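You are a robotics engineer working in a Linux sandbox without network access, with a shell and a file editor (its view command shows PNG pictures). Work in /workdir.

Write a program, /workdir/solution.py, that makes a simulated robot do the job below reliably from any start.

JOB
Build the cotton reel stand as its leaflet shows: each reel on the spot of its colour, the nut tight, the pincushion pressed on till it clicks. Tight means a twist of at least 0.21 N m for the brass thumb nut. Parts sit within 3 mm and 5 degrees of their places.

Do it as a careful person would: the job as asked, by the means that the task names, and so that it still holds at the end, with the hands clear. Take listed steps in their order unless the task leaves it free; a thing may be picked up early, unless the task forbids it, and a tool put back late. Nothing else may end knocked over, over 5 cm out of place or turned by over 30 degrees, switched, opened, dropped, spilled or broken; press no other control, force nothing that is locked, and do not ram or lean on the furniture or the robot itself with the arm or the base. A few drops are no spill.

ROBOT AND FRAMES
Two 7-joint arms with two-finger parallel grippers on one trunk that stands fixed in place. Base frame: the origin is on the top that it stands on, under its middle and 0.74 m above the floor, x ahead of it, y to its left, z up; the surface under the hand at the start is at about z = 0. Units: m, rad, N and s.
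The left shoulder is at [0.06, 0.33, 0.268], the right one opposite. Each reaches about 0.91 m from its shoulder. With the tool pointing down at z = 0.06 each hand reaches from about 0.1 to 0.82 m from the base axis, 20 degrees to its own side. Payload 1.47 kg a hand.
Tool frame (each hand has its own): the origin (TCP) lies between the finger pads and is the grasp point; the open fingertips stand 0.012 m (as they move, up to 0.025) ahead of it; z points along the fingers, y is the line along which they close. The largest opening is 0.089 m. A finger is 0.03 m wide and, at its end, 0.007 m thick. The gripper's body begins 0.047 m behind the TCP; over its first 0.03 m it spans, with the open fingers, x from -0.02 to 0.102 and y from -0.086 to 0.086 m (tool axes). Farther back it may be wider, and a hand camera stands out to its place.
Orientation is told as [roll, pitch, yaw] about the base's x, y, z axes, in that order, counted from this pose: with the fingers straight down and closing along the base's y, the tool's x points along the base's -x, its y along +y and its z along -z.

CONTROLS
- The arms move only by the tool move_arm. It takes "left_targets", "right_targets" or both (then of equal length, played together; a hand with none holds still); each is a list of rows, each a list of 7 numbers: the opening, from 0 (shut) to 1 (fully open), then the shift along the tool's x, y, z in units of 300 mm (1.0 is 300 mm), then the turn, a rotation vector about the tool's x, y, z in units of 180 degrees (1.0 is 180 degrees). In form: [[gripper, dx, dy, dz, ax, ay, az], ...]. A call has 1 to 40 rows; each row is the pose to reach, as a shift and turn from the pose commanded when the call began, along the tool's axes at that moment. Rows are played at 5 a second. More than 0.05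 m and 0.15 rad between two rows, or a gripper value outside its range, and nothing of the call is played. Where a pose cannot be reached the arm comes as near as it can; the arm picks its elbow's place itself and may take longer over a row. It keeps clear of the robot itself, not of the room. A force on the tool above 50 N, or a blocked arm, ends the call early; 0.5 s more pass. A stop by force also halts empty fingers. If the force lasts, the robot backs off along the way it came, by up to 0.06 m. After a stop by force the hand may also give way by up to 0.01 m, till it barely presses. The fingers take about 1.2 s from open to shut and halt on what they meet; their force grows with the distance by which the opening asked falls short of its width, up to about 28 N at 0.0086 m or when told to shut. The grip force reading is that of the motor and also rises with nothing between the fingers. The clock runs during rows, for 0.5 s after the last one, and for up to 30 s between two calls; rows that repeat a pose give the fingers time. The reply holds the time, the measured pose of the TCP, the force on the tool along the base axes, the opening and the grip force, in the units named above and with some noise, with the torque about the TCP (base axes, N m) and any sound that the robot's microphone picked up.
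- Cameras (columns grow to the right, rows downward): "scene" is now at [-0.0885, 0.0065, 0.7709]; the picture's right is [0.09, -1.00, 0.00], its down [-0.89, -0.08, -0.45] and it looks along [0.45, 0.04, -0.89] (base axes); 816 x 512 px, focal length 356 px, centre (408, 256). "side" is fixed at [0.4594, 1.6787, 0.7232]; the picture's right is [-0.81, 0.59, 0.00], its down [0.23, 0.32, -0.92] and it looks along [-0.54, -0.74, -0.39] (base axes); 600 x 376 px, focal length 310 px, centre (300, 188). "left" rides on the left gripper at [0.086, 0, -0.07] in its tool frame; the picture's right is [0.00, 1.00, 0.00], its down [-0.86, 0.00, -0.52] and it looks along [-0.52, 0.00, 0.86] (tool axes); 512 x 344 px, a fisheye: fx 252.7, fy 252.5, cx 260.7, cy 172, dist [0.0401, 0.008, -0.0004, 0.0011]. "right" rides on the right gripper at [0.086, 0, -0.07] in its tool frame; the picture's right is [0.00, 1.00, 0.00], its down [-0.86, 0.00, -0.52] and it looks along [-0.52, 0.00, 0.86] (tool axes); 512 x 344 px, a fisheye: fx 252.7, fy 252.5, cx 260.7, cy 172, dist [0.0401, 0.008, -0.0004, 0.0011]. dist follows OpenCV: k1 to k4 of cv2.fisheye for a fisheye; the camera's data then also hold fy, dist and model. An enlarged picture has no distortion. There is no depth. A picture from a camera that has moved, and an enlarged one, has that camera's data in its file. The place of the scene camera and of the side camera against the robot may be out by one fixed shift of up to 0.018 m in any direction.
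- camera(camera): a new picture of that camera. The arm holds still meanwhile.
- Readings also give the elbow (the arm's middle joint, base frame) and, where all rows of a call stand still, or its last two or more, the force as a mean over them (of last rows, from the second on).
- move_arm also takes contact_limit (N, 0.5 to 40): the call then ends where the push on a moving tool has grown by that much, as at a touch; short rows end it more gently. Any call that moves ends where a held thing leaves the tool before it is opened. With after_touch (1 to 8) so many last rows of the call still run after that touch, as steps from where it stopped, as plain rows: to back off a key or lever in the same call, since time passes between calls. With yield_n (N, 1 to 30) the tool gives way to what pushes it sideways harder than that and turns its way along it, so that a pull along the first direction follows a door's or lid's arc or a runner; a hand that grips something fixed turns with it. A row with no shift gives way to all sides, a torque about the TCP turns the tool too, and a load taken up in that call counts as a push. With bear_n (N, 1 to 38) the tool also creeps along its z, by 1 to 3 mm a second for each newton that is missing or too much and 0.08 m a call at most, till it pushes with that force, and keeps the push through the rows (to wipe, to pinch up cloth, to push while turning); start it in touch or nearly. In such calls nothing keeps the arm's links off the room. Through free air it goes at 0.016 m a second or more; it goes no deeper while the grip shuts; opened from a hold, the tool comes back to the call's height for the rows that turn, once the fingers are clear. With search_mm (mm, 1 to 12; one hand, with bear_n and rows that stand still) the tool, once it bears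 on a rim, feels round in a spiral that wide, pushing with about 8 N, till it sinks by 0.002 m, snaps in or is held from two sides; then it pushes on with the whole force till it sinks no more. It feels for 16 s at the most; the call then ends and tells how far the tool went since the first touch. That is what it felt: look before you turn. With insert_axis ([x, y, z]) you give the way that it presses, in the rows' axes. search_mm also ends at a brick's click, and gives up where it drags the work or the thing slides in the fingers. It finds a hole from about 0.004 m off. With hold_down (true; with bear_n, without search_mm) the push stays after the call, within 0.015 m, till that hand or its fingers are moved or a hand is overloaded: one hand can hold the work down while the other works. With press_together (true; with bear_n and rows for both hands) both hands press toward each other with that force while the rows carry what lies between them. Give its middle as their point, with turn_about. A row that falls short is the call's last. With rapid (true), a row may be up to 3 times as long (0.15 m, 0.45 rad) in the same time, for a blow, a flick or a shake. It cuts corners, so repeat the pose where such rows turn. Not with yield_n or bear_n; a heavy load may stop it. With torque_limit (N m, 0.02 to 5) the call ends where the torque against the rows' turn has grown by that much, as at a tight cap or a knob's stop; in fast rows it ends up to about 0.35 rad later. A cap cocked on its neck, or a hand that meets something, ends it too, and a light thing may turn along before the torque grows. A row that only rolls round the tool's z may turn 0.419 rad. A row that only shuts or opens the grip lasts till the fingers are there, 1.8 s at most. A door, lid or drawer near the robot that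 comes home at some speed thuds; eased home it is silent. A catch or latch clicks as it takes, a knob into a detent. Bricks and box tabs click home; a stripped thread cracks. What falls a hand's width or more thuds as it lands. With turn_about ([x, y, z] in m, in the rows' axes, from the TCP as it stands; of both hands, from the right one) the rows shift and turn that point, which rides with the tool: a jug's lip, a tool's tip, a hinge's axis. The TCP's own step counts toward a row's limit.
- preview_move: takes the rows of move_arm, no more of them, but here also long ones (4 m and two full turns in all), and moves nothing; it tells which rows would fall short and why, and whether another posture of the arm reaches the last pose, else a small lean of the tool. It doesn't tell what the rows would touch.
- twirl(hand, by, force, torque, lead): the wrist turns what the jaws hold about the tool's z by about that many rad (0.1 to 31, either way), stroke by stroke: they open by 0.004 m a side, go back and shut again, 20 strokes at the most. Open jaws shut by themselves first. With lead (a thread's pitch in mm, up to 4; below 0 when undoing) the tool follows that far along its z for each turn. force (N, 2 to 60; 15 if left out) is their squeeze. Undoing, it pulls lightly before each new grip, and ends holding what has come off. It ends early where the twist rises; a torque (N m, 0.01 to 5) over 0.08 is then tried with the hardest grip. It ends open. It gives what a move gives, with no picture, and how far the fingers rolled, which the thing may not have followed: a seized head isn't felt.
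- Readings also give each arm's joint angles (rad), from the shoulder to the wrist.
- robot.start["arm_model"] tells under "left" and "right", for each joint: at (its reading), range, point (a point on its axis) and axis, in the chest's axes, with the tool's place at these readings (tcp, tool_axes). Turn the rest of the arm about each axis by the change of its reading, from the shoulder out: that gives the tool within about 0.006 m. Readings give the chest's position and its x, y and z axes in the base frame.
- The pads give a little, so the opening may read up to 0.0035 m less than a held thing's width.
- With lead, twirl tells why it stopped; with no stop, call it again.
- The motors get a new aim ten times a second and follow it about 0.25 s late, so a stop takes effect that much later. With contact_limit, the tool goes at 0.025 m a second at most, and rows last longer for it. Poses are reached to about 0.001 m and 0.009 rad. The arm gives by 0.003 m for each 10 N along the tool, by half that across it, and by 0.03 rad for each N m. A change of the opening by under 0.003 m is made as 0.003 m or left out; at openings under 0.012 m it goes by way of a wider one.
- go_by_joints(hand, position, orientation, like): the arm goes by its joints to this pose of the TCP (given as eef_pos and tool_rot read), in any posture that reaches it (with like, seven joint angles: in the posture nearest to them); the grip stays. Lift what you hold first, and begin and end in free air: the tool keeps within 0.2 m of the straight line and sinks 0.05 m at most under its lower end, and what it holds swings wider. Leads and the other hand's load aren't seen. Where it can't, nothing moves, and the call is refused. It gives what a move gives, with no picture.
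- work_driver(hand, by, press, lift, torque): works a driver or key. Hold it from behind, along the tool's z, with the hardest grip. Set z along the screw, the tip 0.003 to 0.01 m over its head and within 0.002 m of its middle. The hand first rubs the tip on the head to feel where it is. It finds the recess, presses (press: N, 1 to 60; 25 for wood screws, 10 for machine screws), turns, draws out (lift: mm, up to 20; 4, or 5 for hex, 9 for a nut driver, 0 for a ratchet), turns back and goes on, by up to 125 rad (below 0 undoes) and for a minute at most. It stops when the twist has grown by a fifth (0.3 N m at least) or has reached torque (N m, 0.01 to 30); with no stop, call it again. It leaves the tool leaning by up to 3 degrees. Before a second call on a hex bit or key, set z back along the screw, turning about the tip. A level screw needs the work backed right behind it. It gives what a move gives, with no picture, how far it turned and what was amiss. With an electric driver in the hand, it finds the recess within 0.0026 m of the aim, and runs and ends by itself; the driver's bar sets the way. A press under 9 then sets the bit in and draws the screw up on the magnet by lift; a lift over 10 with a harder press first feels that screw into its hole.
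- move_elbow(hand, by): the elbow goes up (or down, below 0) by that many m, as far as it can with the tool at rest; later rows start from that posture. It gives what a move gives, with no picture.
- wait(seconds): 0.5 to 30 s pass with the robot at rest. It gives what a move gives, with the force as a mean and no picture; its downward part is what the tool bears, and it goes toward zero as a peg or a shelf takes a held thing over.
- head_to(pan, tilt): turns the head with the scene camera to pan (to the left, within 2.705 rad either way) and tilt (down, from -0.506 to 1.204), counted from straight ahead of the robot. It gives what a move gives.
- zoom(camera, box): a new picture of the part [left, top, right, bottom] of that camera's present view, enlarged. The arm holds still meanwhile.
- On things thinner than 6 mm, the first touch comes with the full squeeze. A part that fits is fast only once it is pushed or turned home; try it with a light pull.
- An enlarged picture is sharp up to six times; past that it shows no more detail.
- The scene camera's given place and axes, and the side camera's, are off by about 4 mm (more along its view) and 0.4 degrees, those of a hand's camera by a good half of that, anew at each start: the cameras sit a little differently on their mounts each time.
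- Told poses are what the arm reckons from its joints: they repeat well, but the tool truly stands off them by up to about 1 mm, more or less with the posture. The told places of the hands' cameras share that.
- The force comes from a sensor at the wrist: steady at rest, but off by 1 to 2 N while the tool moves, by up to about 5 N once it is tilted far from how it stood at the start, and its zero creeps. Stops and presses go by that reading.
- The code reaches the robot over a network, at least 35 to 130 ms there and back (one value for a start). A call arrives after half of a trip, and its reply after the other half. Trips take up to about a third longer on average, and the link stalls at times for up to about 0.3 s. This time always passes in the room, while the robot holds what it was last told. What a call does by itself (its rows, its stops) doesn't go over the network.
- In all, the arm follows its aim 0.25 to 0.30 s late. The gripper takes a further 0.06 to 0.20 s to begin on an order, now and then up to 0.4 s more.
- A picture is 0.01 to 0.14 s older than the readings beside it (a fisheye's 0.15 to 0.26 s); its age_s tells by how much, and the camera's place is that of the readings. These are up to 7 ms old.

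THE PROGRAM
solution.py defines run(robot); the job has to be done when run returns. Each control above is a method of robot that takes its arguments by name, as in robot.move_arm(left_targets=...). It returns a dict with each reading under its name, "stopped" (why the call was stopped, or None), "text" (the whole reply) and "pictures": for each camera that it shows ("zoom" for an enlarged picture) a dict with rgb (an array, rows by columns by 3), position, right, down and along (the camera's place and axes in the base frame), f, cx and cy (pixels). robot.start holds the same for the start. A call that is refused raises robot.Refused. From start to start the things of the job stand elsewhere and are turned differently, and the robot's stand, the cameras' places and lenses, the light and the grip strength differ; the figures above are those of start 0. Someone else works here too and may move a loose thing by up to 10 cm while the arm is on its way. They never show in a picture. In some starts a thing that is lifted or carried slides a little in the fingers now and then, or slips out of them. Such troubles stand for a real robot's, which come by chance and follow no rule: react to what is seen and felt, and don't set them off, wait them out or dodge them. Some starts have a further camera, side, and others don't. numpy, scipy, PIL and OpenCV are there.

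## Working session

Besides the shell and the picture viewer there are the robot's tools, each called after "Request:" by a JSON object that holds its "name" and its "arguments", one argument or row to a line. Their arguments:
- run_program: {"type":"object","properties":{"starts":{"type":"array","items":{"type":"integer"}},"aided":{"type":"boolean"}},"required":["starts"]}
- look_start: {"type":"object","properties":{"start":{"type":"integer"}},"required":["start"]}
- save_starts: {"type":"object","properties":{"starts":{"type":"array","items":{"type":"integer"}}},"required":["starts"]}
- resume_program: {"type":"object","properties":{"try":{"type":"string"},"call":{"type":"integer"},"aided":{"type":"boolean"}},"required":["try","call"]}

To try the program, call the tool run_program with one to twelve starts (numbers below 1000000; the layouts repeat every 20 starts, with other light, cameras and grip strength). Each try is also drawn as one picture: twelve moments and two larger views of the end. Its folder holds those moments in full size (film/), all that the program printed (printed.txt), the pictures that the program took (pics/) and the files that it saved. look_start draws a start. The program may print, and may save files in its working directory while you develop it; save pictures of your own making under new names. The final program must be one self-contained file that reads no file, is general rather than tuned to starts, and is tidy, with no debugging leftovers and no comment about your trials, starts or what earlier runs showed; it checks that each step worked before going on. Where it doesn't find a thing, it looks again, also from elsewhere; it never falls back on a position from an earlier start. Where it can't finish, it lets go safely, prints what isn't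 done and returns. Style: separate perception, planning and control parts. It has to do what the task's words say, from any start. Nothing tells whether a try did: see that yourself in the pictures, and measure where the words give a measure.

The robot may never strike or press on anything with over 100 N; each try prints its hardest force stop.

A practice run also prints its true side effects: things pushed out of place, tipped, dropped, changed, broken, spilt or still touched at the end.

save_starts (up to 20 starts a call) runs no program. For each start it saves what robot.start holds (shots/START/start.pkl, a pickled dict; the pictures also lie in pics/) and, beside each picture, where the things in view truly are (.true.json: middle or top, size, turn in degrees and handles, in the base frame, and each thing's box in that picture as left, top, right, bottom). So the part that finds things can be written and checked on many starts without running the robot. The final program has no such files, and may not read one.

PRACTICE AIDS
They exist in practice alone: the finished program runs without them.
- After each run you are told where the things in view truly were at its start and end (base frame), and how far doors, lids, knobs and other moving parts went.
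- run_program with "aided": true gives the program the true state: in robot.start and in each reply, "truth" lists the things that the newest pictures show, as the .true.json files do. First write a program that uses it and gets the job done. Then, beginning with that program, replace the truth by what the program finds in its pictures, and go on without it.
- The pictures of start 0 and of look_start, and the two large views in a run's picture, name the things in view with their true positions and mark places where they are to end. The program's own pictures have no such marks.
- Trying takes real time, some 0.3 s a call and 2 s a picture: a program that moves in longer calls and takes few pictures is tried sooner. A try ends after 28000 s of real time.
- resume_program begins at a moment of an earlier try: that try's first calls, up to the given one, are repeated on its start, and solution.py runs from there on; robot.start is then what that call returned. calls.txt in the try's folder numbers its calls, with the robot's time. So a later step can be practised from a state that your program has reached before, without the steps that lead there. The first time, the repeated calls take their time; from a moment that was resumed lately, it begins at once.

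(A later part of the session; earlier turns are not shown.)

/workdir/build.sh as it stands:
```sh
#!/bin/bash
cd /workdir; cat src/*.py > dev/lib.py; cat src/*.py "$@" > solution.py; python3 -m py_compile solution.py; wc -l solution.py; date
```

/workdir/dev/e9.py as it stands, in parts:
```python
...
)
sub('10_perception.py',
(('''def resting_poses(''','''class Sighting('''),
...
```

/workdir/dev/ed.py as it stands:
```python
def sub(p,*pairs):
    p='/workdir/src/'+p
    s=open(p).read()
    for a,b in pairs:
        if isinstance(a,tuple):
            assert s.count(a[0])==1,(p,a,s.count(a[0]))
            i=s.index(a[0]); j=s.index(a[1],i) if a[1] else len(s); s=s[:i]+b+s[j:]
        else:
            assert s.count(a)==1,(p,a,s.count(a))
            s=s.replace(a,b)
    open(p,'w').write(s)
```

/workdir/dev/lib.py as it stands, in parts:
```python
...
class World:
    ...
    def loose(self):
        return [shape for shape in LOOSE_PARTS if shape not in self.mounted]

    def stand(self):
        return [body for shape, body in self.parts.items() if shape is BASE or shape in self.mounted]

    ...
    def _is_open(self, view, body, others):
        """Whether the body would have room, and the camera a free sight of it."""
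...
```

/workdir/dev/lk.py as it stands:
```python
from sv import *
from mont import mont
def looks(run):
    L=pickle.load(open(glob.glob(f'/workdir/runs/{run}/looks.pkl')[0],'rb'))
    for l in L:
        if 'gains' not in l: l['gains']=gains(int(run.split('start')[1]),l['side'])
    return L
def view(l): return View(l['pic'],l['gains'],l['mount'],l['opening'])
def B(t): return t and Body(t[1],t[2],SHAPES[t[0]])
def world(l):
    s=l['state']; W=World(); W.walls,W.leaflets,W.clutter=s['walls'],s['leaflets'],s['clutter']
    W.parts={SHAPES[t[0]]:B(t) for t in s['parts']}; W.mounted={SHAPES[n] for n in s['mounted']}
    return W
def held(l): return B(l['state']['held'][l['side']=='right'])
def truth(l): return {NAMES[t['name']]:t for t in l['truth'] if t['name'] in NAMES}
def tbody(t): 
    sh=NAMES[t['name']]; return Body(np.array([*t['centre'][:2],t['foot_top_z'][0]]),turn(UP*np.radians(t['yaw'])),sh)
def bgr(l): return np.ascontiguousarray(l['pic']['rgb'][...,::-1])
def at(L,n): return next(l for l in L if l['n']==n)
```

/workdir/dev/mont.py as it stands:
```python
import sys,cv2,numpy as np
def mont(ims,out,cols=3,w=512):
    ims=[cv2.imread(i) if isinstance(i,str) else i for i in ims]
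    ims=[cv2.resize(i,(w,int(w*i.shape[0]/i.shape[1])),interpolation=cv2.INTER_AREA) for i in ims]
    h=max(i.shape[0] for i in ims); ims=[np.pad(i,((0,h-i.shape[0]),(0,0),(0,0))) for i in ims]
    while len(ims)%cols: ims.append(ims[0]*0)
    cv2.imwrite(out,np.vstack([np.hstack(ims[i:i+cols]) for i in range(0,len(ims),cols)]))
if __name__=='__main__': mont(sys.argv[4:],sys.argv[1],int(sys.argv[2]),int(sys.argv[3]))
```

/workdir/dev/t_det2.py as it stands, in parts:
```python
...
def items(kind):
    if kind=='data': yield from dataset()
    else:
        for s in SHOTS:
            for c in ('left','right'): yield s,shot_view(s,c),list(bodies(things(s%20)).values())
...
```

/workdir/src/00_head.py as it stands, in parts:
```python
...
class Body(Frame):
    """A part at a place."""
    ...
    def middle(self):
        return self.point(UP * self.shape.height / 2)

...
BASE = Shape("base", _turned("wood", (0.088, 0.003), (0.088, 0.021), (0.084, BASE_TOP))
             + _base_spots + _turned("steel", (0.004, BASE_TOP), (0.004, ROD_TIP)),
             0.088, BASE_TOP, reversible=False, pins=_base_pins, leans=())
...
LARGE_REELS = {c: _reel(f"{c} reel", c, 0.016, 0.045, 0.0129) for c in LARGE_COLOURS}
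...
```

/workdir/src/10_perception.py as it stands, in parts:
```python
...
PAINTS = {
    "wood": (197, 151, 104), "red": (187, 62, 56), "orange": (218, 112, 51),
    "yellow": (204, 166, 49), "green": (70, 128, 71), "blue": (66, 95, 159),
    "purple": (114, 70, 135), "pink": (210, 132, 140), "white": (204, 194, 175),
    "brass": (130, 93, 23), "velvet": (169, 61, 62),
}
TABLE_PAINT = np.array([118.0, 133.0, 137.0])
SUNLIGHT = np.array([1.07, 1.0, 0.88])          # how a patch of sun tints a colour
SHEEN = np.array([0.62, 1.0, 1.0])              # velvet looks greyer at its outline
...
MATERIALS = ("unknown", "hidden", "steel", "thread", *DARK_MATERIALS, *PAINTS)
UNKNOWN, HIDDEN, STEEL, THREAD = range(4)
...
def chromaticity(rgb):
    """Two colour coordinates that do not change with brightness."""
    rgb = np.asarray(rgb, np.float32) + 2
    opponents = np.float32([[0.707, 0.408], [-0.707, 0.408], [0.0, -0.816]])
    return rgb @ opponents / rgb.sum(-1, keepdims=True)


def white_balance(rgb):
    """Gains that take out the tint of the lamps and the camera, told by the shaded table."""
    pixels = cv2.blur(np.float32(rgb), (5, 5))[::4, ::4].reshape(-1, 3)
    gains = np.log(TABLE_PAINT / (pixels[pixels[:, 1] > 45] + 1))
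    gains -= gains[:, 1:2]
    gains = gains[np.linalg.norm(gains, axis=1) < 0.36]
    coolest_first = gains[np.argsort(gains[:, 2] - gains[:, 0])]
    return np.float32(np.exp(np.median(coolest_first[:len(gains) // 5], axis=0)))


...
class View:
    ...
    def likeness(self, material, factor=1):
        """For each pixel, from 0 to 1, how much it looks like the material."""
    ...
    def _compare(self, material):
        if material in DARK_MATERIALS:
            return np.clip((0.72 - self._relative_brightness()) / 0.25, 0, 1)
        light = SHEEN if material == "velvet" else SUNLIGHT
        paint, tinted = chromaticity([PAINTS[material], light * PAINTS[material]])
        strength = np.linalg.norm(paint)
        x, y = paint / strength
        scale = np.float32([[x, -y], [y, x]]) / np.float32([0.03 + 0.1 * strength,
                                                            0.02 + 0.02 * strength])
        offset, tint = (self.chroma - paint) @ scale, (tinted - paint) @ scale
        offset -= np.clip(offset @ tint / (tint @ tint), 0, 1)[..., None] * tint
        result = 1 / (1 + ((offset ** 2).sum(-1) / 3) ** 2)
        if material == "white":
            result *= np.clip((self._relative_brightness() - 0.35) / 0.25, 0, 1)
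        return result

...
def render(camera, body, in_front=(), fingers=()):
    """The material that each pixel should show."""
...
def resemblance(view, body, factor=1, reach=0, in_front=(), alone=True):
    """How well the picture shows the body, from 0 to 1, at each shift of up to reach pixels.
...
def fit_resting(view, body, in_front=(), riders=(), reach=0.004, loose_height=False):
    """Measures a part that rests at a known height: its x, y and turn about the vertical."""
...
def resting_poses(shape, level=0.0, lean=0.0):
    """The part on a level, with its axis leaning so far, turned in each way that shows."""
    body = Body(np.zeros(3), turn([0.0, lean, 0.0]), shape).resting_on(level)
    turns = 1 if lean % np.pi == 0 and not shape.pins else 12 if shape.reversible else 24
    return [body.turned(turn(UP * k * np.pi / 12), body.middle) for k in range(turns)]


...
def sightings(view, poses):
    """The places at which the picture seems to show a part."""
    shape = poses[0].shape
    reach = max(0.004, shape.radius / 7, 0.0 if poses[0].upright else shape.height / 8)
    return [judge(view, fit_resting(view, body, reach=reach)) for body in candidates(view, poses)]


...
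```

```bash
cd /workdir/dev; cat t_lying.py; cat t_feas.py; grep -h "DROP\|seen\|SKIP" ../runs/021_start*/trace.txt | cut -c1-130 | awk '/DROP/{print; n=0; next} /SKIP/{print; next} n++<1'
```

```text
from t_feas import *
import copy
def solve(W,ch,po,shape):
    out=[]; O={'left':'right','right':'left'}
    builders=[k for k in ch if ch[k].reach(W.parts[BASE].origin)<.58] or [min(ch,key=lambda k:ch[k].reach(W.parts[BASE].origin))]
    def fetch(sh,dest,arms):
        ways={k:plan_fetch(ch[k],Obstacles.of(W,ch[k],po[O[k]],sh),po[k],W.parts[sh],dest) for k in arms}
        ways={k:w for k,w in ways.items() if w}
        if not ways: return None
        k=min(ways,key=lambda k:ways[k].cost); w=ways[k]; held=in_hand(w.target,W.parts[sh])
        P=Planner(ch[k],Obstacles.of(W,ch[k],po[O[k]],sh),open_width(held,.004),held)
        on=next(P.ways(w.posture,w.above,dest(held)))
        tag=f"{k[0]}{-np.arcsin(w.target.axes[2,0]):.1f}{'E' if gripped_width(held)!=sh.grip_width else ''}{'n' if w.opening<gripped_width(held)+.01 else ''}>{-np.arcsin(on.target.axes[2,0]):.1f}"
        return tag,on.target.carry(held)
    for _ in range(5):
        r=fetch(shape,lambda h:seatings(h,W.seat(shape)),builders)
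        if r: return out+['seat:'+r[0]],True
        for sh in [shape,*W.neighbours(shape)]:
            spots=free_spots(sh,W,Obstacles.of(W,ch['right'],po['left']),ch.values())
            for lean in (0.0,*sh.leans[:1]*(not W.parts[sh].upright)):
                r=fetch(sh,lambda h:set_downs(h,spots,lean),ch)
                if r: break
            if r: break
        if not r: return out,False
        W.note(r[1].resting_on(0)); out.append(('' if sh is shape else 'NB-')+('lay:' if lean else 'up:')+r[0])
    return out,False
def case(seed):
    rng=np.random.default_rng(seed); s=seed%20
    st,W=world_of(s); ch,po=parked(st,W)
    shape=[COLUMN,*LARGE_REELS.values(),*SMALL_REELS.values(),CUSHION,CUSHION][rng.integers(12)]
    for sh in LOOSE_PARTS[:LOOSE_PARTS.index(shape)]: W.note(W.seat(sh)); W.mounted.add(sh)
    ob=Obstacles.of(W,ch['left'],po['right'],shape); a,b=W.parts[shape].origin,W.parts[BASE].origin
    while True:
        p=a+(b-a)*rng.uniform(0,1)+np.append(rng.normal(0,.04,2),0)
        poses=resting_poses(shape,0,rng.choice(shape.leans)); body=poses[0].turned(turn(UP*rng.uniform(0,6.3)),poses[0].middle); body=body.shifted((p-body.middle)*[1,1,0])
        if ob.on_table(body.rim_points()).min()>0 and ob.to_fixtures(body.rim_points())>0: break
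    W.note(body); return W,ch,po,shape
if __name__=='__main__':
  for seed in map(int,sys.argv[1:]):
    W,ch,po,shape=case(seed); body=W.parts[shape]; t=time.time()
    out,ok=solve(W,ch,po,shape)
    print(seed,'ok  ' if ok else 'FAIL',shape.name[:9],body.middle[:2].round(2),round(body.axes[2,2],1),'dbase',round(np.linalg.norm((body.middle-W.parts[BASE].origin)[:2]),3),' '.join(out),round(time.time()-t),flush=True)
from sv import *
import sys,time,os
def world_of(s):
    st=pickle.load(open(f'../shots/{s}/start.pkl','rb')); v=shot_view(s,'scene'); T=things(s)
    W=World(); W.read_room(v)
    if 'reel stand leaflet' in T:
        c=T['reel stand leaflet']['centre']; W.leaflets=[np.array([c[0]-.0965,c[1],0])]+[l for l in W.leaflets if abs(l[1]-c[1])>.3]
    if os.path.exists(f'clutter{s}.pkl'): W.clutter=pickle.load(open(f'clutter{s}.pkl','rb'))
    elif 'red peg' in T:
        x,y,_=T['red peg']['centre']; W.clutter=np.array([(x-a,y+b,.015,.125) for a in (0,.045) for b in (0,.06)]+[(x-a,y+b,.02,.035) for a in np.arange(0,.13,.02) for b in (0,.03,.06)])
    for b in bodies(T).values(): W.note(b)
    return st,W
def parked(st,W):
    ch={k:Chain(st['arm_model'][k],st['chest position']) for k in ('left','right')}
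    po={k:ch[k].posture(np.array(st[k+'_joint angles'])) for k in ch}
    for k,o in (('left','right'),('right','left')):
      for args in ((-.35,.55),(.7,.48)):
        P=Planner(ch[k],Obstacles.of(W,ch[k],po[o]),.08)
        po[k]=P.level_elbow(po[k]) or po[k]
        w=next(P.ways(po[k],po[k].tool,rest_poses(ch[k],*args)),None)
        if w is None: print('no rest',k,args); continue
        po[k]=P.level_elbow(w.posture) or w.posture
    return ch,po
if __name__=='__main__':
  for s in map(int,sys.argv[1:]):
    st,W=world_of(s); ch,po=parked(st,W); out=[]; t0=time.time()
    for shape in LOOSE_PARTS:
        plans={k:plan_fetch(ch[k],Obstacles.of(W,ch[k],po[o],shape),po[k],W.parts[shape],lambda h:seatings(h,W.seat(shape))) for k,o in (('left','right'),('right','left'))}
        ok={k:p for k,p in plans.items() if p}
        name=shape.name.replace(' reel','').replace('small ','s').replace('upper ','').replace('thumb ','')[:3]
        if ok:
            k=min(ok,key=lambda k:ok[k].cost); p=ok[k]; tilt=np.arcsin(p.target.axes[2,0])
            out.append(f"{name}:{k[0].upper() if len(ok)==2 else k[0]}{p.cost:.1f}"+(f"/t{tilt:.1f}" if abs(tilt)>.01 else ''))
        else:
            rel=[k[0] for k,o in (('left','right'),('right','left')) for ob in [Obstacles.of(W,ch[k],po[o],shape)] if plan_fetch(ch[k],ob,po[k],W.parts[shape],lambda h:set_downs(h,W,ob,ch.values()))]
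            out.append(f"{name}:RELAY{rel}")
        W.note(W.seat(shape)); W.mounted.add(shape)
    print(s,' '.join(out),round(time.time()-t0),flush=True)
[112  180.1] == DROP red reel at [0.3573 0.3483 0.203 ] dbase 0.3842
[129  196.2]     seen red reel [361.4, 348.1, 22.5] lean 0 true ([361.0, 349.0, 23.0], 0)
[177  280.8] == DROP orange reel at [0.3872 0.1069 0.103 ] dbase 0.1408
[201  323.6]     seen orange reel [347.8, 155.3, 16.0] lean 90 true ([347.0, 155.0, 15.0], 90)
[237  397.0] == SKIP orange reel 4 attempts at one step failed
[249  413.2] == DROP yellow reel at [0.4973 0.1859 0.103 ] dbase 0.251
[266  429.9]     seen yellow reel [433.4, 115.9, 16.0] lean 90 true ([433.0, 116.0, 15.0], 90)
[310  516.6] == DROP green reel at [0.3121 0.1215 0.103 ] dbase 0.1697
[327  532.4]     seen green reel [314.9, 149.4, 22.5] lean 0 true ([315.0, 149.0, 23.0], 0)
[369  611.4] == SKIP green reel 4 attempts at one step failed
[384  633.4] == DROP blue reel at [0.4034 0.1813 0.103 ] dbase 0.2178
[425  701.8] == SKIP blue reel the blue reel can't be found
[443  729.1] == DROP purple reel at [ 0.207  -0.0524  0.103 ] dbase 0.1728
[461  747.6]     seen purple reel [207.5, -52.2, 22.5] lean 0 true ([207.0, -52.0, 23.0], 0)
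[530  854.5] == DROP small white reel at [ 0.427  -0.1304  0.1903] dbase 0.1074
[557  883.2]     seen small white reel [419.4, -374.5, 16.0] lean 0 true ([418.0, -373.0, 16.0], 180)
[605  968.9] == DROP small black reel at [0.1782 0.0638 0.1901] dbase 0.2236
[623  988.8]     seen small black reel [178.3, 62.6, 16.0] lean 0 true ([178.0, 63.0, 16.0], 0)
[674 1069.1] == DROP small pink reel at [0.4561 0.0816 0.2142] dbase 0.1391
[691 1086.3]     seen small pink reel [492.3, 41.0, 16.0] lean 0 true ([492.0, 41.0, 16.0], 180)
[733 1153.7] == SKIP small pink reel 4 attempts at one step failed
[751 1180.5] == DROP thumb nut at [ 0.2845 -0.0971  0.2144] dbase 0.1137
[782 1213.2]     seen thumb nut [107.1, -146.5, 7.0] lean 0 true ([106.0, -145.0, 7.0], 0)
[871 1532.9] == DROP pincushion at [ 0.4449 -0.2759  0.2147] dbase 0.251
[886 1545.7]     seen pincushion [465.5, -275.0, 19.0] lean 0 true ([464.0, -274.0, 19.0], 0)
[118  184.8] == DROP red reel at [0.3639 0.1612 0.203 ] dbase 0.1238
[135  201.9]     seen red reel [360.2, 180.8, 22.5] lean 0 true ([361.0, 182.0, 23.0], 0)
[180  287.7] == DROP orange reel at [0.4089 0.0054 0.1197] dbase 0.064
[209  321.9]     seen orange reel [447.0, -135.7, 16.0] lean 90 true ([447.0, -135.0, 15.0], 90)
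[261  422.7] == DROP yellow reel at [0.2141 0.2044 0.153 ] dbase 0.2175
[282  444.8]     seen yellow reel [84.1, 246.6, 22.5] lean 0 true ([85.0, 248.0, 23.0], 180)
[324  527.0] == SKIP yellow reel 4 attempts at one step failed
[336  553.5] == DROP green reel at [0.3185 0.0888 0.178 ] dbase 0.0625
[377  616.8]     seen green reel [352.4, 350.5, 16.0] lean 90 true ([349.0, 351.0, 15.0], 90)
[422  713.2] == SKIP green reel 4 attempts at one step failed
[440  738.3] == DROP blue reel at [ 0.1522 -0.0676  0.103 ] dbase 0.2277
[461  760.1]     seen blue reel [152.5, -70.9, 22.5] lean 0 true ([151.0, -69.0, 23.0], 0)
[581  969.9] == DROP purple reel at [0.2435 0.3476 0.203 ] dbase 0.3293
[597  984.5]     seen purple reel [341.6, 381.2, 16.0] lean 90 true ([343.0, 384.0, 15.0], 90)
[639 1059.9] == SKIP purple reel 4 attempts at one step failed
[683 1121.0] == DROP upper tier at [ 0.3241 -0.0615  0.2153] dbase 0.1032
[700 1138.3]     seen upper tier [293.1, -127.6, 22.0] lean 0 true ([292.0, -126.0, 22.0], 0)
[752 1220.9] == DROP small white reel at [ 0.4217 -0.2841  0.1655] dbase 0.3291
[770 1239.9]     seen small white reel [422.7, -285.2, 16.0] lean 0 true ([420.0, -284.0, 16.0], 0)
[818 1317.2] == DROP small black reel at [0.3001 0.0285 0.2145] dbase 0.0534
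[865 1381.4]     seen small black reel [284.0, -47.5, 13.0] lean 90 true ([283.0, -46.0, 12.0], 90)
[905 1446.2] == SKIP small black reel 4 attempts at one step failed
[917 1473.6] == DROP small pink reel at [ 0.0924 -0.1893  0.1903] dbase 0.3475
[936 1492.0]     seen small pink reel [116.4, -183.6, 13.0] lean 90 true ([115.0, -182.0, 12.0], 90)
[987 1570.6] == DROP thumb nut at [ 0.4745 -0.3278  0.2149] dbase 0.3853
[1003 1585.5]     seen thumb nut [474.1, -365.9, 7.0] lean 0 true ([472.0, -364.0, 7.0], 0)
[1070 1841.8] == DROP pincushion at [ 0.4159 -0.1279  0.2149] dbase 0.1777
[1087 1859.9]     seen pincushion [421.6, -192.9, 19.0] lean 0 true ([420.0, -192.0, 19.0], 0)
[ 64  111.4] == DROP column at [0.247  0.1467 0.2153] dbase 0.3223
[ 84  131.7]     seen column [143.5, 140.7, 13.0] lean 90 true ([145.0, 141.0, 12.0], 90)
[118  183.2] == DROP red reel at [0.2269 0.0005 0.103 ] dbase 0.1417
[138  203.5]     seen red reel [194.0, 11.3, 22.5] lean 0 true ([195.0, 11.0, 23.0], 0)
[189  291.8] == DROP orange reel at [0.4161 0.0602 0.103 ] dbase 0.0633
[207  310.5]     seen orange reel [437.0, 151.7, 16.0] lean 90 true ([439.0, 153.0, 15.0], 90)
[256  409.8] == SKIP orange reel 4 attempts at one step failed
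[271  431.1] == DROP yellow reel at [0.3868 0.1365 0.103 ] dbase 0.0865
[291  450.7]     seen yellow reel [399.1, 264.8, 16.0] lean 90 true ([401.0, 266.0, 15.0], 90)
[333  536.1] == SKIP yellow reel 4 attempts at one step failed
[351  562.2] == DROP green reel at [0.3695 0.1187 0.078 ] dbase 0.0638
[386  610.9] == DROP blue reel at [0.213  0.1235 0.103 ] dbase 0.1574
[404  629.6]     seen blue reel [213.6, 123.4, 22.5] lean 0 true ([215.0, 123.0, 23.0], 0)
[454  705.3] == DROP purple reel at [0.4935 0.2908 0.203 ] dbase 0.2709
[471  721.7]     seen purple reel [526.1, 326.1, 22.5] lean 0 true ([527.0, 328.0, 23.0], 0)
[568  928.3] == DROP small white reel at [ 0.2834 -0.1031  0.1904] dbase 0.1745
[586  944.9]     seen small white reel [31.1, -86.4, 13.0] lean 90 true ([32.0, -88.0, 12.0], 90)
[592  973.9] == SKIP small white reel 4 attempts at one step failed
[607  992.9] == DROP small black reel at [ 0.317  -0.1342  0.2152] dbase 0.1959
[624 1010.5]     seen small black reel [177.2, -240.5, 13.0] lean 90 true ([179.0, -241.0, 12.0], 90)
[665 1098.1] == DROP small pink reel at [ 0.3165 -0.286   0.2154] dbase 0.346
[693 1133.0]     seen small pink reel [148.5, -326.8, 13.0] lean 90 true ([145.0, -327.0, 12.0], 90)
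[743 1202.1] == SKIP small pink reel 4 attempts at one step failed
[758 1223.4] == DROP thumb nut at [ 0.3825 -0.0187  0.2155] dbase 0.0803
```

```bash
cd /workdir/dev; (timeout 560 python3 t_lying.py $(seq 0 2 99) > /tmp/ly_a.txt 2>&1 &) ; timeout 560 python3 t_lying.py $(seq 1 2 99) > /tmp/ly_b.txt 2>&1; sleep 5; cat /tmp/ly_a.txt /tmp/ly_b.txt | sort -n | cut -c1-120
```

```text
0 ok   pincushio [ 0.39 -0.21] -1.0 dbase 0.232 lay:r0.3>-1.0 seat:r0.3>-1.5 26
1 ok   blue reel [0.34 0.08] 0.0 dbase 0.268 seat:r0.6>-1.0 0
2 ok   pincushio [ 0.38 -0.22] -0.3 dbase 0.261 seat:r0.3>-1.5 3
3 ok   small pin [ 0.26 -0.05] 0.0 dbase 0.13 seat:l-0.0>1.6 4
4 ok   small bla [ 0.31 -0.23] 0.0 dbase 0.147 seat:r0.6>-1.0 1
5 ok   small bla [0.16 0.02] 0.0 dbase 0.127 lay:r-0.6En>-0.0 seat:r0.6>-1.0 4
6 ok   blue reel [0.22 0.2 ] 0.0 dbase 0.195 seat:l-1.1>0.5 6
7 ok   pincushio [ 0.43 -0.18] -1.0 dbase 0.249 lay:r0.3>-1.0 seat:l-0.0>-1.3 14
8 ok   small bla [ 0.34 -0.17] 0.0 dbase 0.145 seat:r0.3>-1.2 11
9 ok   blue reel [ 0.48 -0.12] 0.0 dbase 0.212 seat:r-0.6>1.0 5
10 ok   small pin [ 0.47 -0.53] 0.0 dbase 0.28 seat:r0.6>-1.0 0
11 ok   red reel [0.43 0.05] 0.0 dbase 0.167 seat:l0.6>-1.0 2
12 ok   small whi [0.36 0.02] 0.0 dbase 0.135 seat:l-0.0>1.6 12
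13 ok   pincushio [ 0.43 -0.14] -1.0 dbase 0.118 lay:r-0.6>0.7 seat:r-0.0>-1.3 19
14 ok   red reel [0.28 0.03] 0.0 dbase 0.136 seat:r0.6>-1.0 1
15 FAIL pincushio [ 0.62 -0.23] -0.3 dbase 0.327  0
16 ok   purple re [0.38 0.13] 0.0 dbase 0.164 seat:l0.6>-1.0 2
17 ok   small bla [ 0.25 -0.11] 0.0 dbase 0.225 seat:r0.6>-1.0 1
18 ok   pincushio [ 0.4  -0.07] -0.3 dbase 0.173 seat:r0.3>-1.5 1
19 ok   small whi [ 0.39 -0.13] 0.0 dbase 0.147 seat:r0.6>-1.0 3
20 ok   pincushio [ 0.33 -0.32] -1.0 dbase 0.327 lay:r0.3>-1.0 seat:r0.3>-1.5 50
21 ok   yellow re [ 0.23 -0.  ] 0.0 dbase 0.223 lay:l-0.0E>-0.0 lay:l0.3>0.3 seat:r0.3>-1.2 19
22 FAIL small pin [ 0.09 -0.17] 0.0 dbase 0.334  10
23 ok   column [0.25 0.1 ] 0.0 dbase 0.158 seat:l0.6>-1.0 2
24 ok   green ree [0.2  0.06] 0.0 dbase 0.285 seat:r0.6>-1.0 1
25 ok   purple re [0.44 0.11] 0.0 dbase 0.168 seat:r-0.6>1.0 2
26 ok   pincushio [ 0.27 -0.13] -0.3 dbase 0.157 seat:r0.6>-1.3 2
27 ok   column [0.4 0.2] 0.0 dbase 0.147 seat:r-0.3>1.3 4
28 ok   small whi [ 0.28 -0.15] 0.0 dbase 0.143 lay:r-0.0>-0.0 seat:r0.3>-1.2 30
29 ok   pincushio [ 0.44 -0.13] -0.3 dbase 0.198 seat:r0.3>-1.5 2
30 ok   red reel [ 0.42 -0.3 ] 0.0 dbase 0.135 seat:r0.6>-1.0 0
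31 ok   purple re [0.37 0.07] 0.0 dbase 0.177 seat:l0.6>-1.0 1
32 ok   pincushio [ 0.32 -0.11] -1.0 dbase 0.161 lay:r0.3>-1.0 seat:r0.6>-1.3 12
33 FAIL pincushio [ 0.47 -0.13] -0.3 dbase 0.136  0
34 ok   column [ 0.38 -0.13] 0.0 dbase 0.135 seat:r0.3>-1.2 7
35 ok   red reel [0.26 0.06] 0.0 dbase 0.153 seat:r0.6>-1.0 1
36 ok   green ree [0.4  0.12] 0.0 dbase 0.159 seat:l0.6>-1.0 2
37 ok   red reel [0.29 0.24] 0.0 dbase 0.222 seat:l-1.0>0.5 1
38 ok   orange re [0.35 0.29] 0.0 dbase 0.189 seat:l0.3>-1.2 6
39 ok   pincushio [ 0.31 -0.2 ] -1.0 dbase 0.219 lay:r0.3>-1.0 seat:r-0.0>-1.3 25
40 ok   purple re [0.26 0.1 ] 0.0 dbase 0.116 NB-up:l-0.0>-0.0 seat:l-1.1n>0.5 2
41 FAIL small whi [ 0.24 -0.2 ] 0.0 dbase 0.122 NB-up:r-0.6>-0.6 11
42 ok   red reel [0.36 0.21] 0.0 dbase 0.167 seat:l0.6>-1.0 1
43 ok   purple re [0.23 0.2 ] 0.0 dbase 0.244 seat:l0.6>-1.0 2
44 ok   small bla [ 0.34 -0.21] 0.0 dbase 0.118 seat:l0.3>-1.2 1
45 ok   pincushio [ 0.3  -0.07] -1.0 dbase 0.131 lay:r0.3>-1.0 lay:r0.6>0.6 seat:l0.6>-1.2 29
46 ok   purple re [0.22 0.25] 0.0 dbase 0.242 seat:l0.6>-1.0 3
47 ok   red reel [ 0.22 -0.02] 0.0 dbase 0.159 seat:r0.3>-1.2 1
48 ok   red reel [0.37 0.2 ] 0.0 dbase 0.222 seat:l0.6>-1.0 7
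49 ok   column [0.43 0.18] 0.0 dbase 0.136 seat:l-0.0>-1.6 1
50 ok   small pin [ 0.36 -0.42] 0.0 dbase 0.125 seat:r0.6>-1.0 0
51 ok   green ree [0.19 0.06] 0.0 dbase 0.25 seat:r0.6>-1.0 1
52 ok   pincushio [ 0.27 -0.09] -1.0 dbase 0.128 lay:r0.3>-1.0 seat:l0.6>-1.3 16
53 ok   small pin [0.46 0.06] 0.0 dbase 0.123 seat:l-0.3>1.3 1
54 ok   yellow re [0.26 0.09] 0.0 dbase 0.186 seat:l0.6>-1.0 13
55 ok   pincushio [ 0.55 -0.29] -1.0 dbase 0.336 lay:r0.3>-1.0 seat:r-0.0>-1.3 15
56 ok   green ree [0.48 0.27] 0.0 dbase 0.317 seat:l0.6>-1.0 1
57 ok   column [0.16 0.1 ] 0.0 dbase 0.252 lay:l-0.0En>-0.0 seat:r0.3>-1.2 8
58 ok   purple re [0.25 0.05] 0.0 dbase 0.116 lay:l-0.0E>-0.0 seat:l0.6>-1.0 7
59 ok   small pin [ 0.18 -0.01] 0.0 dbase 0.178 seat:r-0.0>1.6 4
60 ok   orange re [0.26 0.12] 0.0 dbase 0.126 lay:l-0.0En>-0.0 lay:l-0.0>-0.0 up:l0.3>-1.2 seat:l-0.0>-0.0 21
61 ok   blue reel [0.34 0.06] 0.0 dbase 0.245 seat:r0.6>-1.0 0
62 ok   blue reel [ 0.11 -0.08] 0.0 dbase 0.267 seat:l-0.6>1.0 7
63 ok   blue reel [0.54 0.2 ] 0.0 dbase 0.256 seat:l0.6>-1.0 2
64 ok   purple re [ 0.29 -0.08] 0.0 dbase 0.139 seat:r0.6>-1.0 3
65 ok   orange re [ 0.42 -0.02] 0.0 dbase 0.16 seat:l-1.0>0.5 28
66 FAIL pincushio [ 0.18 -0.12] -1.0 dbase 0.123  20
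67 ok   small pin [ 0.29 -0.28] 0.0 dbase 0.342 seat:r0.6>-1.0 2
68 ok   blue reel [ 0.24 -0.25] 0.0 dbase 0.252 seat:r0.6>-1.0 1
69 ok   column [0.43 0.17] 0.0 dbase 0.123 seat:l0.6>-1.0 2
70 FAIL small whi [ 0.18 -0.37] 0.0 dbase 0.122  0
71 ok   pincushio [ 0.31 -0.27] -0.3 dbase 0.174 seat:r-0.0>-1.3 2
72 ok   pincushio [ 0.36 -0.31] -1.0 dbase 0.363 lay:r0.3>-1.0 seat:r0.6>-1.3 27
73 FAIL small pin [0.42 0.07] 0.0 dbase 0.109  0
74 ok   orange re [0.36 0.1 ] 0.0 dbase 0.223 seat:l0.6>-1.0 1
75 ok   small whi [ 0.32 -0.22] 0.0 dbase 0.251 seat:l0.6>-1.0 2
76 ok   purple re [0.35 0.17] 0.0 dbase 0.212 seat:l0.6>-1.0 3
77 ok   column [0.25 0.14] 0.0 dbase 0.183 lay:l-0.0En>-0.0 seat:l0.6>-1.0 6
78 ok   small bla [ 0.33 -0.03] 0.0 dbase 0.127 seat:l0.6>-1.0 1
79 ok   red reel [ 0.22 -0.06] 0.0 dbase 0.149 lay:l0.3>0.3 seat:r0.3>-1.2 18
80 ok   pincushio [ 0.35 -0.35] -1.0 dbase 0.356 lay:r0.3>-1.0 seat:r0.3>-1.5 26
81 ok   column [ 0.4  -0.02] 0.0 dbase 0.168 seat:r-0.0>-1.6 2
83 ok   small bla [0.49 0.06] 0.0 dbase 0.127 lay:l-0.3E>-0.0 seat:l0.6>-1.0 2
85 ok   small bla [0.15 0.01] 0.0 dbase 0.129 lay:r-0.0E>-0.0 seat:r0.6>-1.0 22
87 ok   small whi [ 0.21 -0.13] 0.0 dbase 0.242 seat:r0.6>-1.0 1
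89 ok   pincushio [ 0.4  -0.12] -0.3 dbase 0.18 seat:l-0.0>-1.3 2
91 ok   small bla [ 0.3  -0.23] 0.0 dbase 0.143 seat:r-1.1>0.5 3
93 ok   pincushio [ 0.48 -0.22] -0.3 dbase 0.215 lay:l-1.0>-1.0 seat:r0.6>-1.3 13
95 ok   blue reel [0.34 0.23] 0.0 dbase 0.228 seat:l0.3>-1.2 2
97 ok   red reel [0.35 0.17] 0.0 dbase 0.135 seat:l0.6>-1.0 4
99 ok   pincushio [ 0.31 -0.13] -1.0 dbase 0.15 lay:r-0.6>0.7 lay:r0.6>0.6 seat:l0.3>-1.5 37
```

```bash
cd /workdir/dev; cat > t_a.py <<'E'
from lk import *
L=looks('021_start13')
for l in L:
    if 385<l['n']<430 or 675<l['n']<735:
        T=truth(l); print(l['n'],l['tag'],[(k.name,T[k]['centre'],T[k]['tilt']) for k in T if k.name in('blue reel','small pink reel')])
W=world(at(L,691)); print(W.parts[BASE].origin,W.leaflets,W.walls)
l=next(l for l in L if l['n']>385 and l['tag']=='survey'); cv2.imwrite('/tmp/m.png',bgr(l)[200:1100,300:1700])
E
python3 t_a.py
```

```text
402 survey [('blue reel', [0.412, 0.121, 0.015], 90), ('small pink reel', [0.456, 0.081, 0.016], 0)]
408 sweep [('blue reel', [0.412, 0.121, 0.015], 90), ('small pink reel', [0.456, 0.081, 0.016], 0)]
411 sweep [('blue reel', [0.412, 0.121, 0.015], 90), ('small pink reel', [0.456, 0.081, 0.016], 0)]
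417 sweep [('blue reel', [0.412, 0.121, 0.015], 90), ('small pink reel', [0.456, 0.081, 0.016], 0)]
425 sweep [('blue reel', [0.412, 0.121, 0.015], 90), ('small pink reel', [0.456, 0.081, 0.016], 0)]
691 survey [('blue reel', [0.412, 0.121, 0.015], 90), ('small pink reel', [0.492, 0.041, 0.016], 180)]
709 survey [('blue reel', [0.412, 0.121, 0.015], 90), ('small pink reel', [0.492, 0.041, 0.016], 180)]
727 survey [('blue reel', [0.412, 0.121, 0.015], 90), ('small pink reel', [0.492, 0.041, 0.016], 180)]
[ 0.3793 -0.0342  0.    ] [array([ 0.51 , -0.004,  0.   ])] (0.7460000000000002, -0.558)
```

View /tmp/m.png

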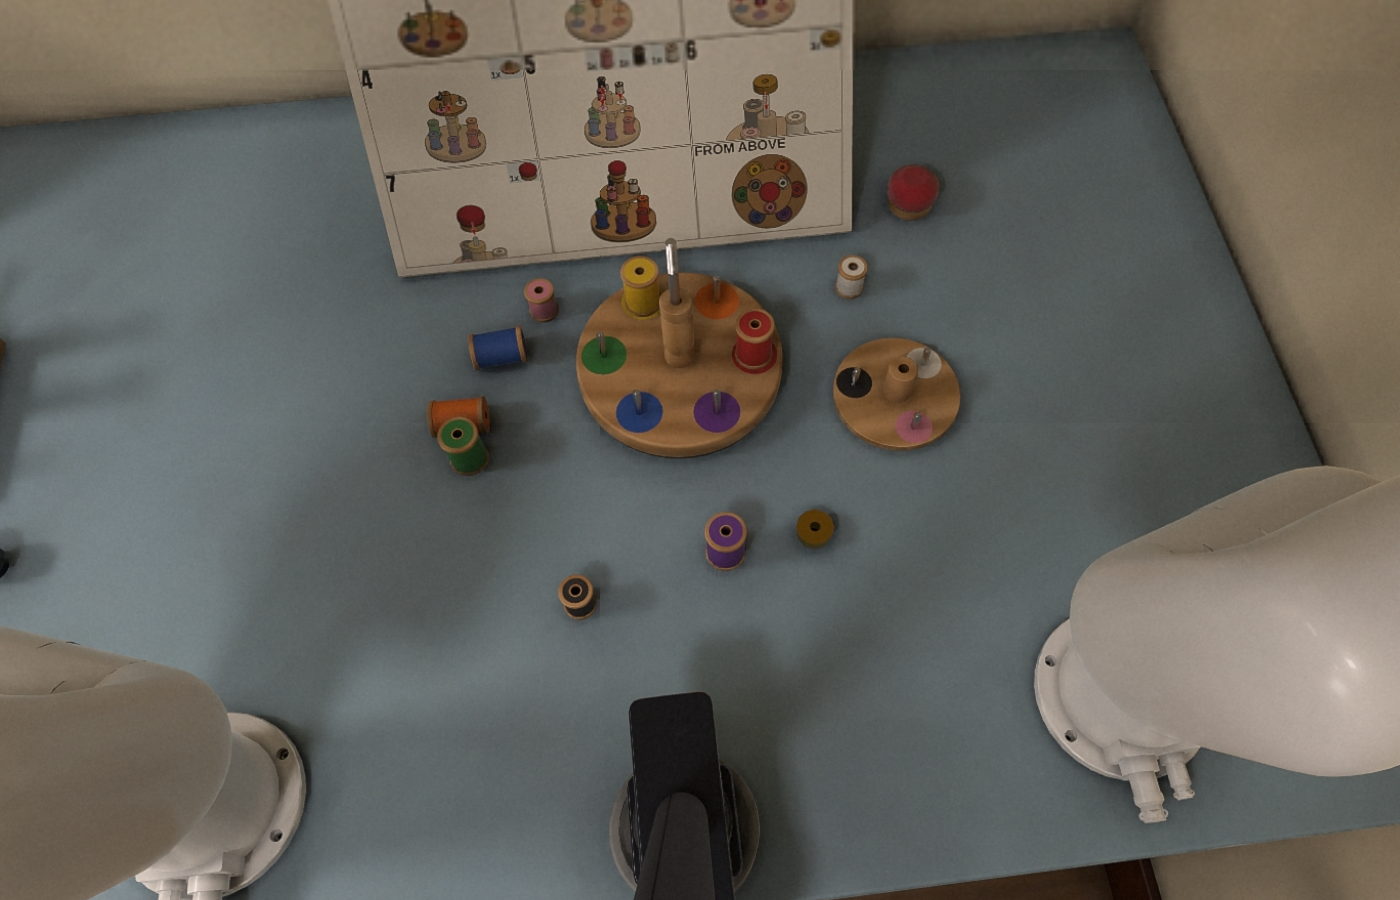

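```bash
cd /workdir/dev; cat > t_a.py <<'E'
from lk import *
L=looks('021_start13'); sh=LARGE_REELS['blue']
for n in (402,408,411,417,425):
    l=at(L,n); v=view(l); t=np.array(truth(l)[sh]['centre'])
    S=sightings(v,resting_poses(sh,lean=np.pi/2))
    for s in S[:2]:
        f=fit_resting(v,s.body); lab=render(v.camera,f.body)
        print(n,np.round((s.body.middle-t)*1000),round(s.score,2),'sup',round(f.support,2),'col',resemblance(v,f.body),resemblance(v,f.body,alone=False),[(MATERIALS[m],v.likeness(MATERIALS[m])[lab==m].mean().round(2),chromaticity(v.rgb[lab==m].mean(0))) for m in np.unique(lab) if m>THREAD])
print(chromaticity(PAINTS['blue']),chromaticity(PAINTS['wood']),chromaticity(TABLE_PAINT))
E
python3 t_a.py
```

```text
402 [-0. -1.  0.] 0.69 sup 0.49 col [[0.823]] [[0.9738]] [('bore', np.float32(1.0), array([0.0527, 0.0437], dtype=float32)), ('wood', np.float32(0.9), array([0.0668, 0.1141], dtype=float32)), ('blue', np.float32(0.87), array([-0.0453, -0.1565], dtype=float32))]
402 [9. 1. 0.] 0.45 sup 0.28 col [[0.5566]] [[0.7661]] [('bore', np.float32(1.0), array([0.0456, 0.0607], dtype=float32)), ('wood', np.float32(0.63), array([0.0408, 0.071 ], dtype=float32)), ('blue', np.float32(0.68), array([-0.0371, -0.1101], dtype=float32))]
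408 [-0. -1.  0.] 0.71 sup 0.55 col [[0.7941]] [[0.881]] [('bore', np.float32(1.0), array([ 0.0274, -0.0349], dtype=float32)), ('wood', np.float32(0.46), array([0.0381, 0.0502], dtype=float32)), ('blue', np.float32(0.74), array([-0.0344, -0.1307], dtype=float32))]
408 [-429.  -78.    0.] 0.23 sup 0.08 col [[0.3822]] [[0.2449]] [('bore', np.float32(0.0), array([-0.0255, -0.0231], dtype=float32)), ('wood', np.float32(0.06), array([-0.0128, -0.0108], dtype=float32)), ('blue', np.float32(0.28), array([-0.0136, -0.0176], dtype=float32))]
411 [-0. -0.  0.] 0.72 sup 0.58 col [[0.7894]] [[0.8489]] [('bore', np.float32(1.0), array([ 0.0336, -0.0199], dtype=float32)), ('wood', np.float32(0.41), array([0.0346, 0.0432], dtype=float32)), ('blue', np.float32(0.7), array([-0.0293, -0.1186], dtype=float32))]
411 [ 377. -227.    0.] 0.2 sup 0.05 col [[0.3716]] [[0.2282]] [('bore', np.float32(0.21), array([0.0029, 0.025 ], dtype=float32)), ('wood', np.float32(0.18), array([0.0072, 0.0318], dtype=float32)), ('blue', np.float32(0.19), array([0.005, 0.018], dtype=float32))]
417 [-395.  -78.    0.] 0.28 sup 0.09 col [[0.4428]] [[0.2867]] [('bore', np.float32(0.94), array([-0.0023,  0.0153], dtype=float32)), ('wood', np.float32(0.09), array([-0.0088, -0.0029], dtype=float32)), ('blue', np.float32(0.22), array([-0.0122, -0.0081], dtype=float32))]
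417 [-411.  -53.    0.] 0.33 sup 0.17 col [[0.4354]] [[0.2652]] [('bore', np.float32(1.0), array([-0.0121, -0.0483], dtype=float32)), ('wood', np.float32(0.04), array([-0.0248, -0.0327], dtype=float32)), ('blue', np.float32(0.29), array([-0.0188, -0.0295], dtype=float32))]
425 [-0.  0.  0.] 0.81 sup 0.81 col [[0.8056]] [[0.9556]] [('bore', np.float32(0.72), array([0.0741, 0.1365], dtype=float32)), ('wood', np.float32(0.85), array([0.0579, 0.0953], dtype=float32)), ('blue', np.float32(0.88), array([-0.0492, -0.1637], dtype=float32))]
425 [ -85. -115.    0.] 0.51 sup 0.35 col [[0.5096]] [[0.5265]] [('bore', np.float32(0.27), array([0.035 , 0.0666], dtype=float32)), ('wood', np.float32(0.92), array([0.0678, 0.1178], dtype=float32)), ('blue', np.float32(0.69), array([-0.0162, -0.0942], dtype=float32))]
[-0.0629 -0.1965] [0.071  0.1247] [-0.0269 -0.0238]
```

```bash
cd /workdir/dev; cat > p1.py <<'E'
from ed import sub
sub('10_perception.py',
(('''        light = SHEEN if material == "velvet"''','''        if material == "white":'''),'''        table = paint_likeness(chromaticity(TABLE_PAINT), material)
        result = np.clip((paint_likeness(self.chroma, material) - table) / (1 - table), 0, 1)
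'''),
('''def white_balance(''','''def paint_likeness(chroma, material):
    """From 0 to 1, how near chromaticities are to that of a paint, in shade or in sun."""
    light = SHEEN if material == "velvet" else SUNLIGHT
    paint, tinted = chromaticity([PAINTS[material], light * PAINTS[material]])
    strength = np.linalg.norm(paint)
    x, y = paint / strength
    scale = np.float32([[x, -y], [y, x]]) / np.float32([0.03 + 0.1 * strength,
                                                        0.02 + 0.02 * strength])
    offset, tint = (chroma - paint) @ scale, (tinted - paint) @ scale
    offset -= np.clip(offset @ tint / (tint @ tint), 0, 1)[..., None] * tint
    return 1 / (1 + ((offset ** 2).sum(-1) / 3) ** 2)


def white_balance('''))
E
python3 p1.py; cd ..; ./build.sh; cd dev; python3 -c "
from lk import *
print({m:round(float(paint_likeness(chromaticity(TABLE_PAINT),m)),2) for m in PAINTS})"
cat > t_fp.py <<'E'
from lk import *
import sys,time
for run in sys.argv[1:]:
    L=looks(run); seen=set()
    for l in L:
        if l['tag'] not in ('survey','sweep'): continue
        key=(l['tag'],len(l['state']['mounted']))
        if key in seen or (l['tag']=='survey' and len(l['state']['mounted'])%2): continue
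        seen.add(key)
        v=view(l); W=world(l); T=truth(l); t0=time.time()
        others=lambda sh:W.stand()+[Body(b.origin+(np.array(T[s]['centre'])-b.middle),b.axes,s) for s,b in W.parts.items() if s in W.loose() and s is not sh and s in T]
        out=[]
        for sh in W.loose():
            S=[s for lean in (0,*sh.leans) for s in sightings(v,resting_poses(sh,lean=lean))]
            d=lambda s: np.linalg.norm(s.body.middle-T[sh]['centre']) if sh in T else 1
            good=max([s.score for s in S if d(s)<.012],default=0)
            bad=max([s for s in S if d(s)>.04 and W._is_open(v,s.body,others(sh))],key=lambda s:s.score,default=None)
            nm=sh.name.replace(' reel','').split()[-1][:4]
            out.append(f"{nm} {good:.2f}"+(f"/{bad.score:.2f}@{bad.body.middle[0]:.2f},{bad.body.middle[1]:.2f}" if bad and bad.score>.5 else ''))
        print(run[4:],l['n'],l['tag'],' '.join(out),round(time.time()-t0),flush=True)
E
(timeout 550 python3 t_fp.py 021_start2 021_start4 > /tmp/a.txt 2>&1 &); timeout 550 python3 t_fp.py 021_start13 021_start7; cat /tmp/a.txt
```

```text
2212 solution.py
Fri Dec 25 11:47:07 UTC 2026
{'wood': 0.03, 'red': 0.01, 'orange': 0.01, 'yellow': 0.01, 'green': 0.05, 'blue': 0.17, 'purple': 0.05, 'pink': 0.04, 'white': 0.29, 'brass': 0.01, 'velvet': 0.08}
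start13 195 survey oran 0.72 yell 0.86 gree 0.81 blue 0.86 purp 0.87 tier 0.99 whit 0.92/0.61@0.57,0.75 blac 0.95/0.54@0.02,-0.03 pink 0.86 nut 0.89 pinc 0.92 113
start13 201 sweep oran 0.87 yell 0.86 gree 0.49 blue 0.74 purp 0.80 tier 0.95 whit 0.87/0.65@-0.07,-0.36 blac 0.00/0.66@0.34,0.13 pink 0.78 nut 0.89 pinc 0.00 27
start13 408 sweep oran 0.88 gree 0.61 blue 0.76 purp 0.77 tier 0.00 whit 0.00/0.66@0.57,0.84 blac 0.78 pink 0.79 nut 0.93/0.56@-0.16,0.40 pinc 0.00/0.64@0.55,1.19 28
start13 623 survey oran 0.73 gree 0.82 blue 0.74 blac 0.94/0.56@0.02,-0.03 pink 0.84 nut 0.90 pinc 0.91 55
start13 886 survey oran 0.73 gree 0.80 blue 0.76 pink 0.76 pinc 0.93 30
start7 207 survey oran 0.83 yell 0.84 gree 0.85 blue 0.85 purp 0.86 tier 0.98 whit 0.89 blac 0.91 pink 0.86 nut 0.94 pinc 0.95 88
start7 471 survey oran 0.80 yell 0.90 purp 0.83 tier 0.98 whit 0.88 blac 0.91 pink 0.86 nut 0.94 pinc 0.94 72
start7 586 survey oran 0.80 yell 0.89 whit 0.82 blac 0.91 pink 0.86 nut 0.93 pinc 0.94 59
start7 687 sweep oran 0.00 yell 0.00 whit 0.00/0.62@-0.13,-0.38 pink 0.76 nut 0.95 pinc 0.86 6
start2 209 survey oran 0.88 yell 0.84 gree 0.84 blue 0.83 purp 0.85 tier 0.98 whit 0.92 blac 0.91/0.50@0.22,0.48 pink 0.88 nut 0.93 pinc 0.95 83
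start2 374 sweep yell 0.79 gree 0.89 blue 0.00 purp 0.78 tier 0.00 whit 0.67/0.61@0.08,0.29 blac 0.00/0.64@-0.02,-0.01 pink 0.00 nut 0.86 pinc 0.94/0.59@0.32,-0.14 18
start2 597 survey yell 0.82 gree 0.88 purp 0.85 tier 0.98 whit 0.92 blac 0.90 pink 0.87 nut 0.94 pinc 0.96 81
start2 847 survey yell 0.81 gree 0.88 purp 0.88 blac 0.71 pink 0.88 nut 0.94 pinc 0.96 48
start2 853 sweep yell 0.78 gree 0.87 purp 0.82 blac 0.00/0.64@-0.03,-0.01 pink 0.00 nut 0.86 pinc 0.95 11
start2 1087 survey yell 0.81 gree 0.89 purp 0.84 blac 0.70 pinc 0.95 39
start4 84 survey colu 0.91/0.70@0.52,1.01 red 0.84 oran 0.88 yell 0.83 gree 0.83 blue 0.80 purp 0.81 tier 0.97 whit 0.79 blac 0.85/0.52@0.26,0.33 pink 0.84 nut 0.71 pinc 0.95 118
```

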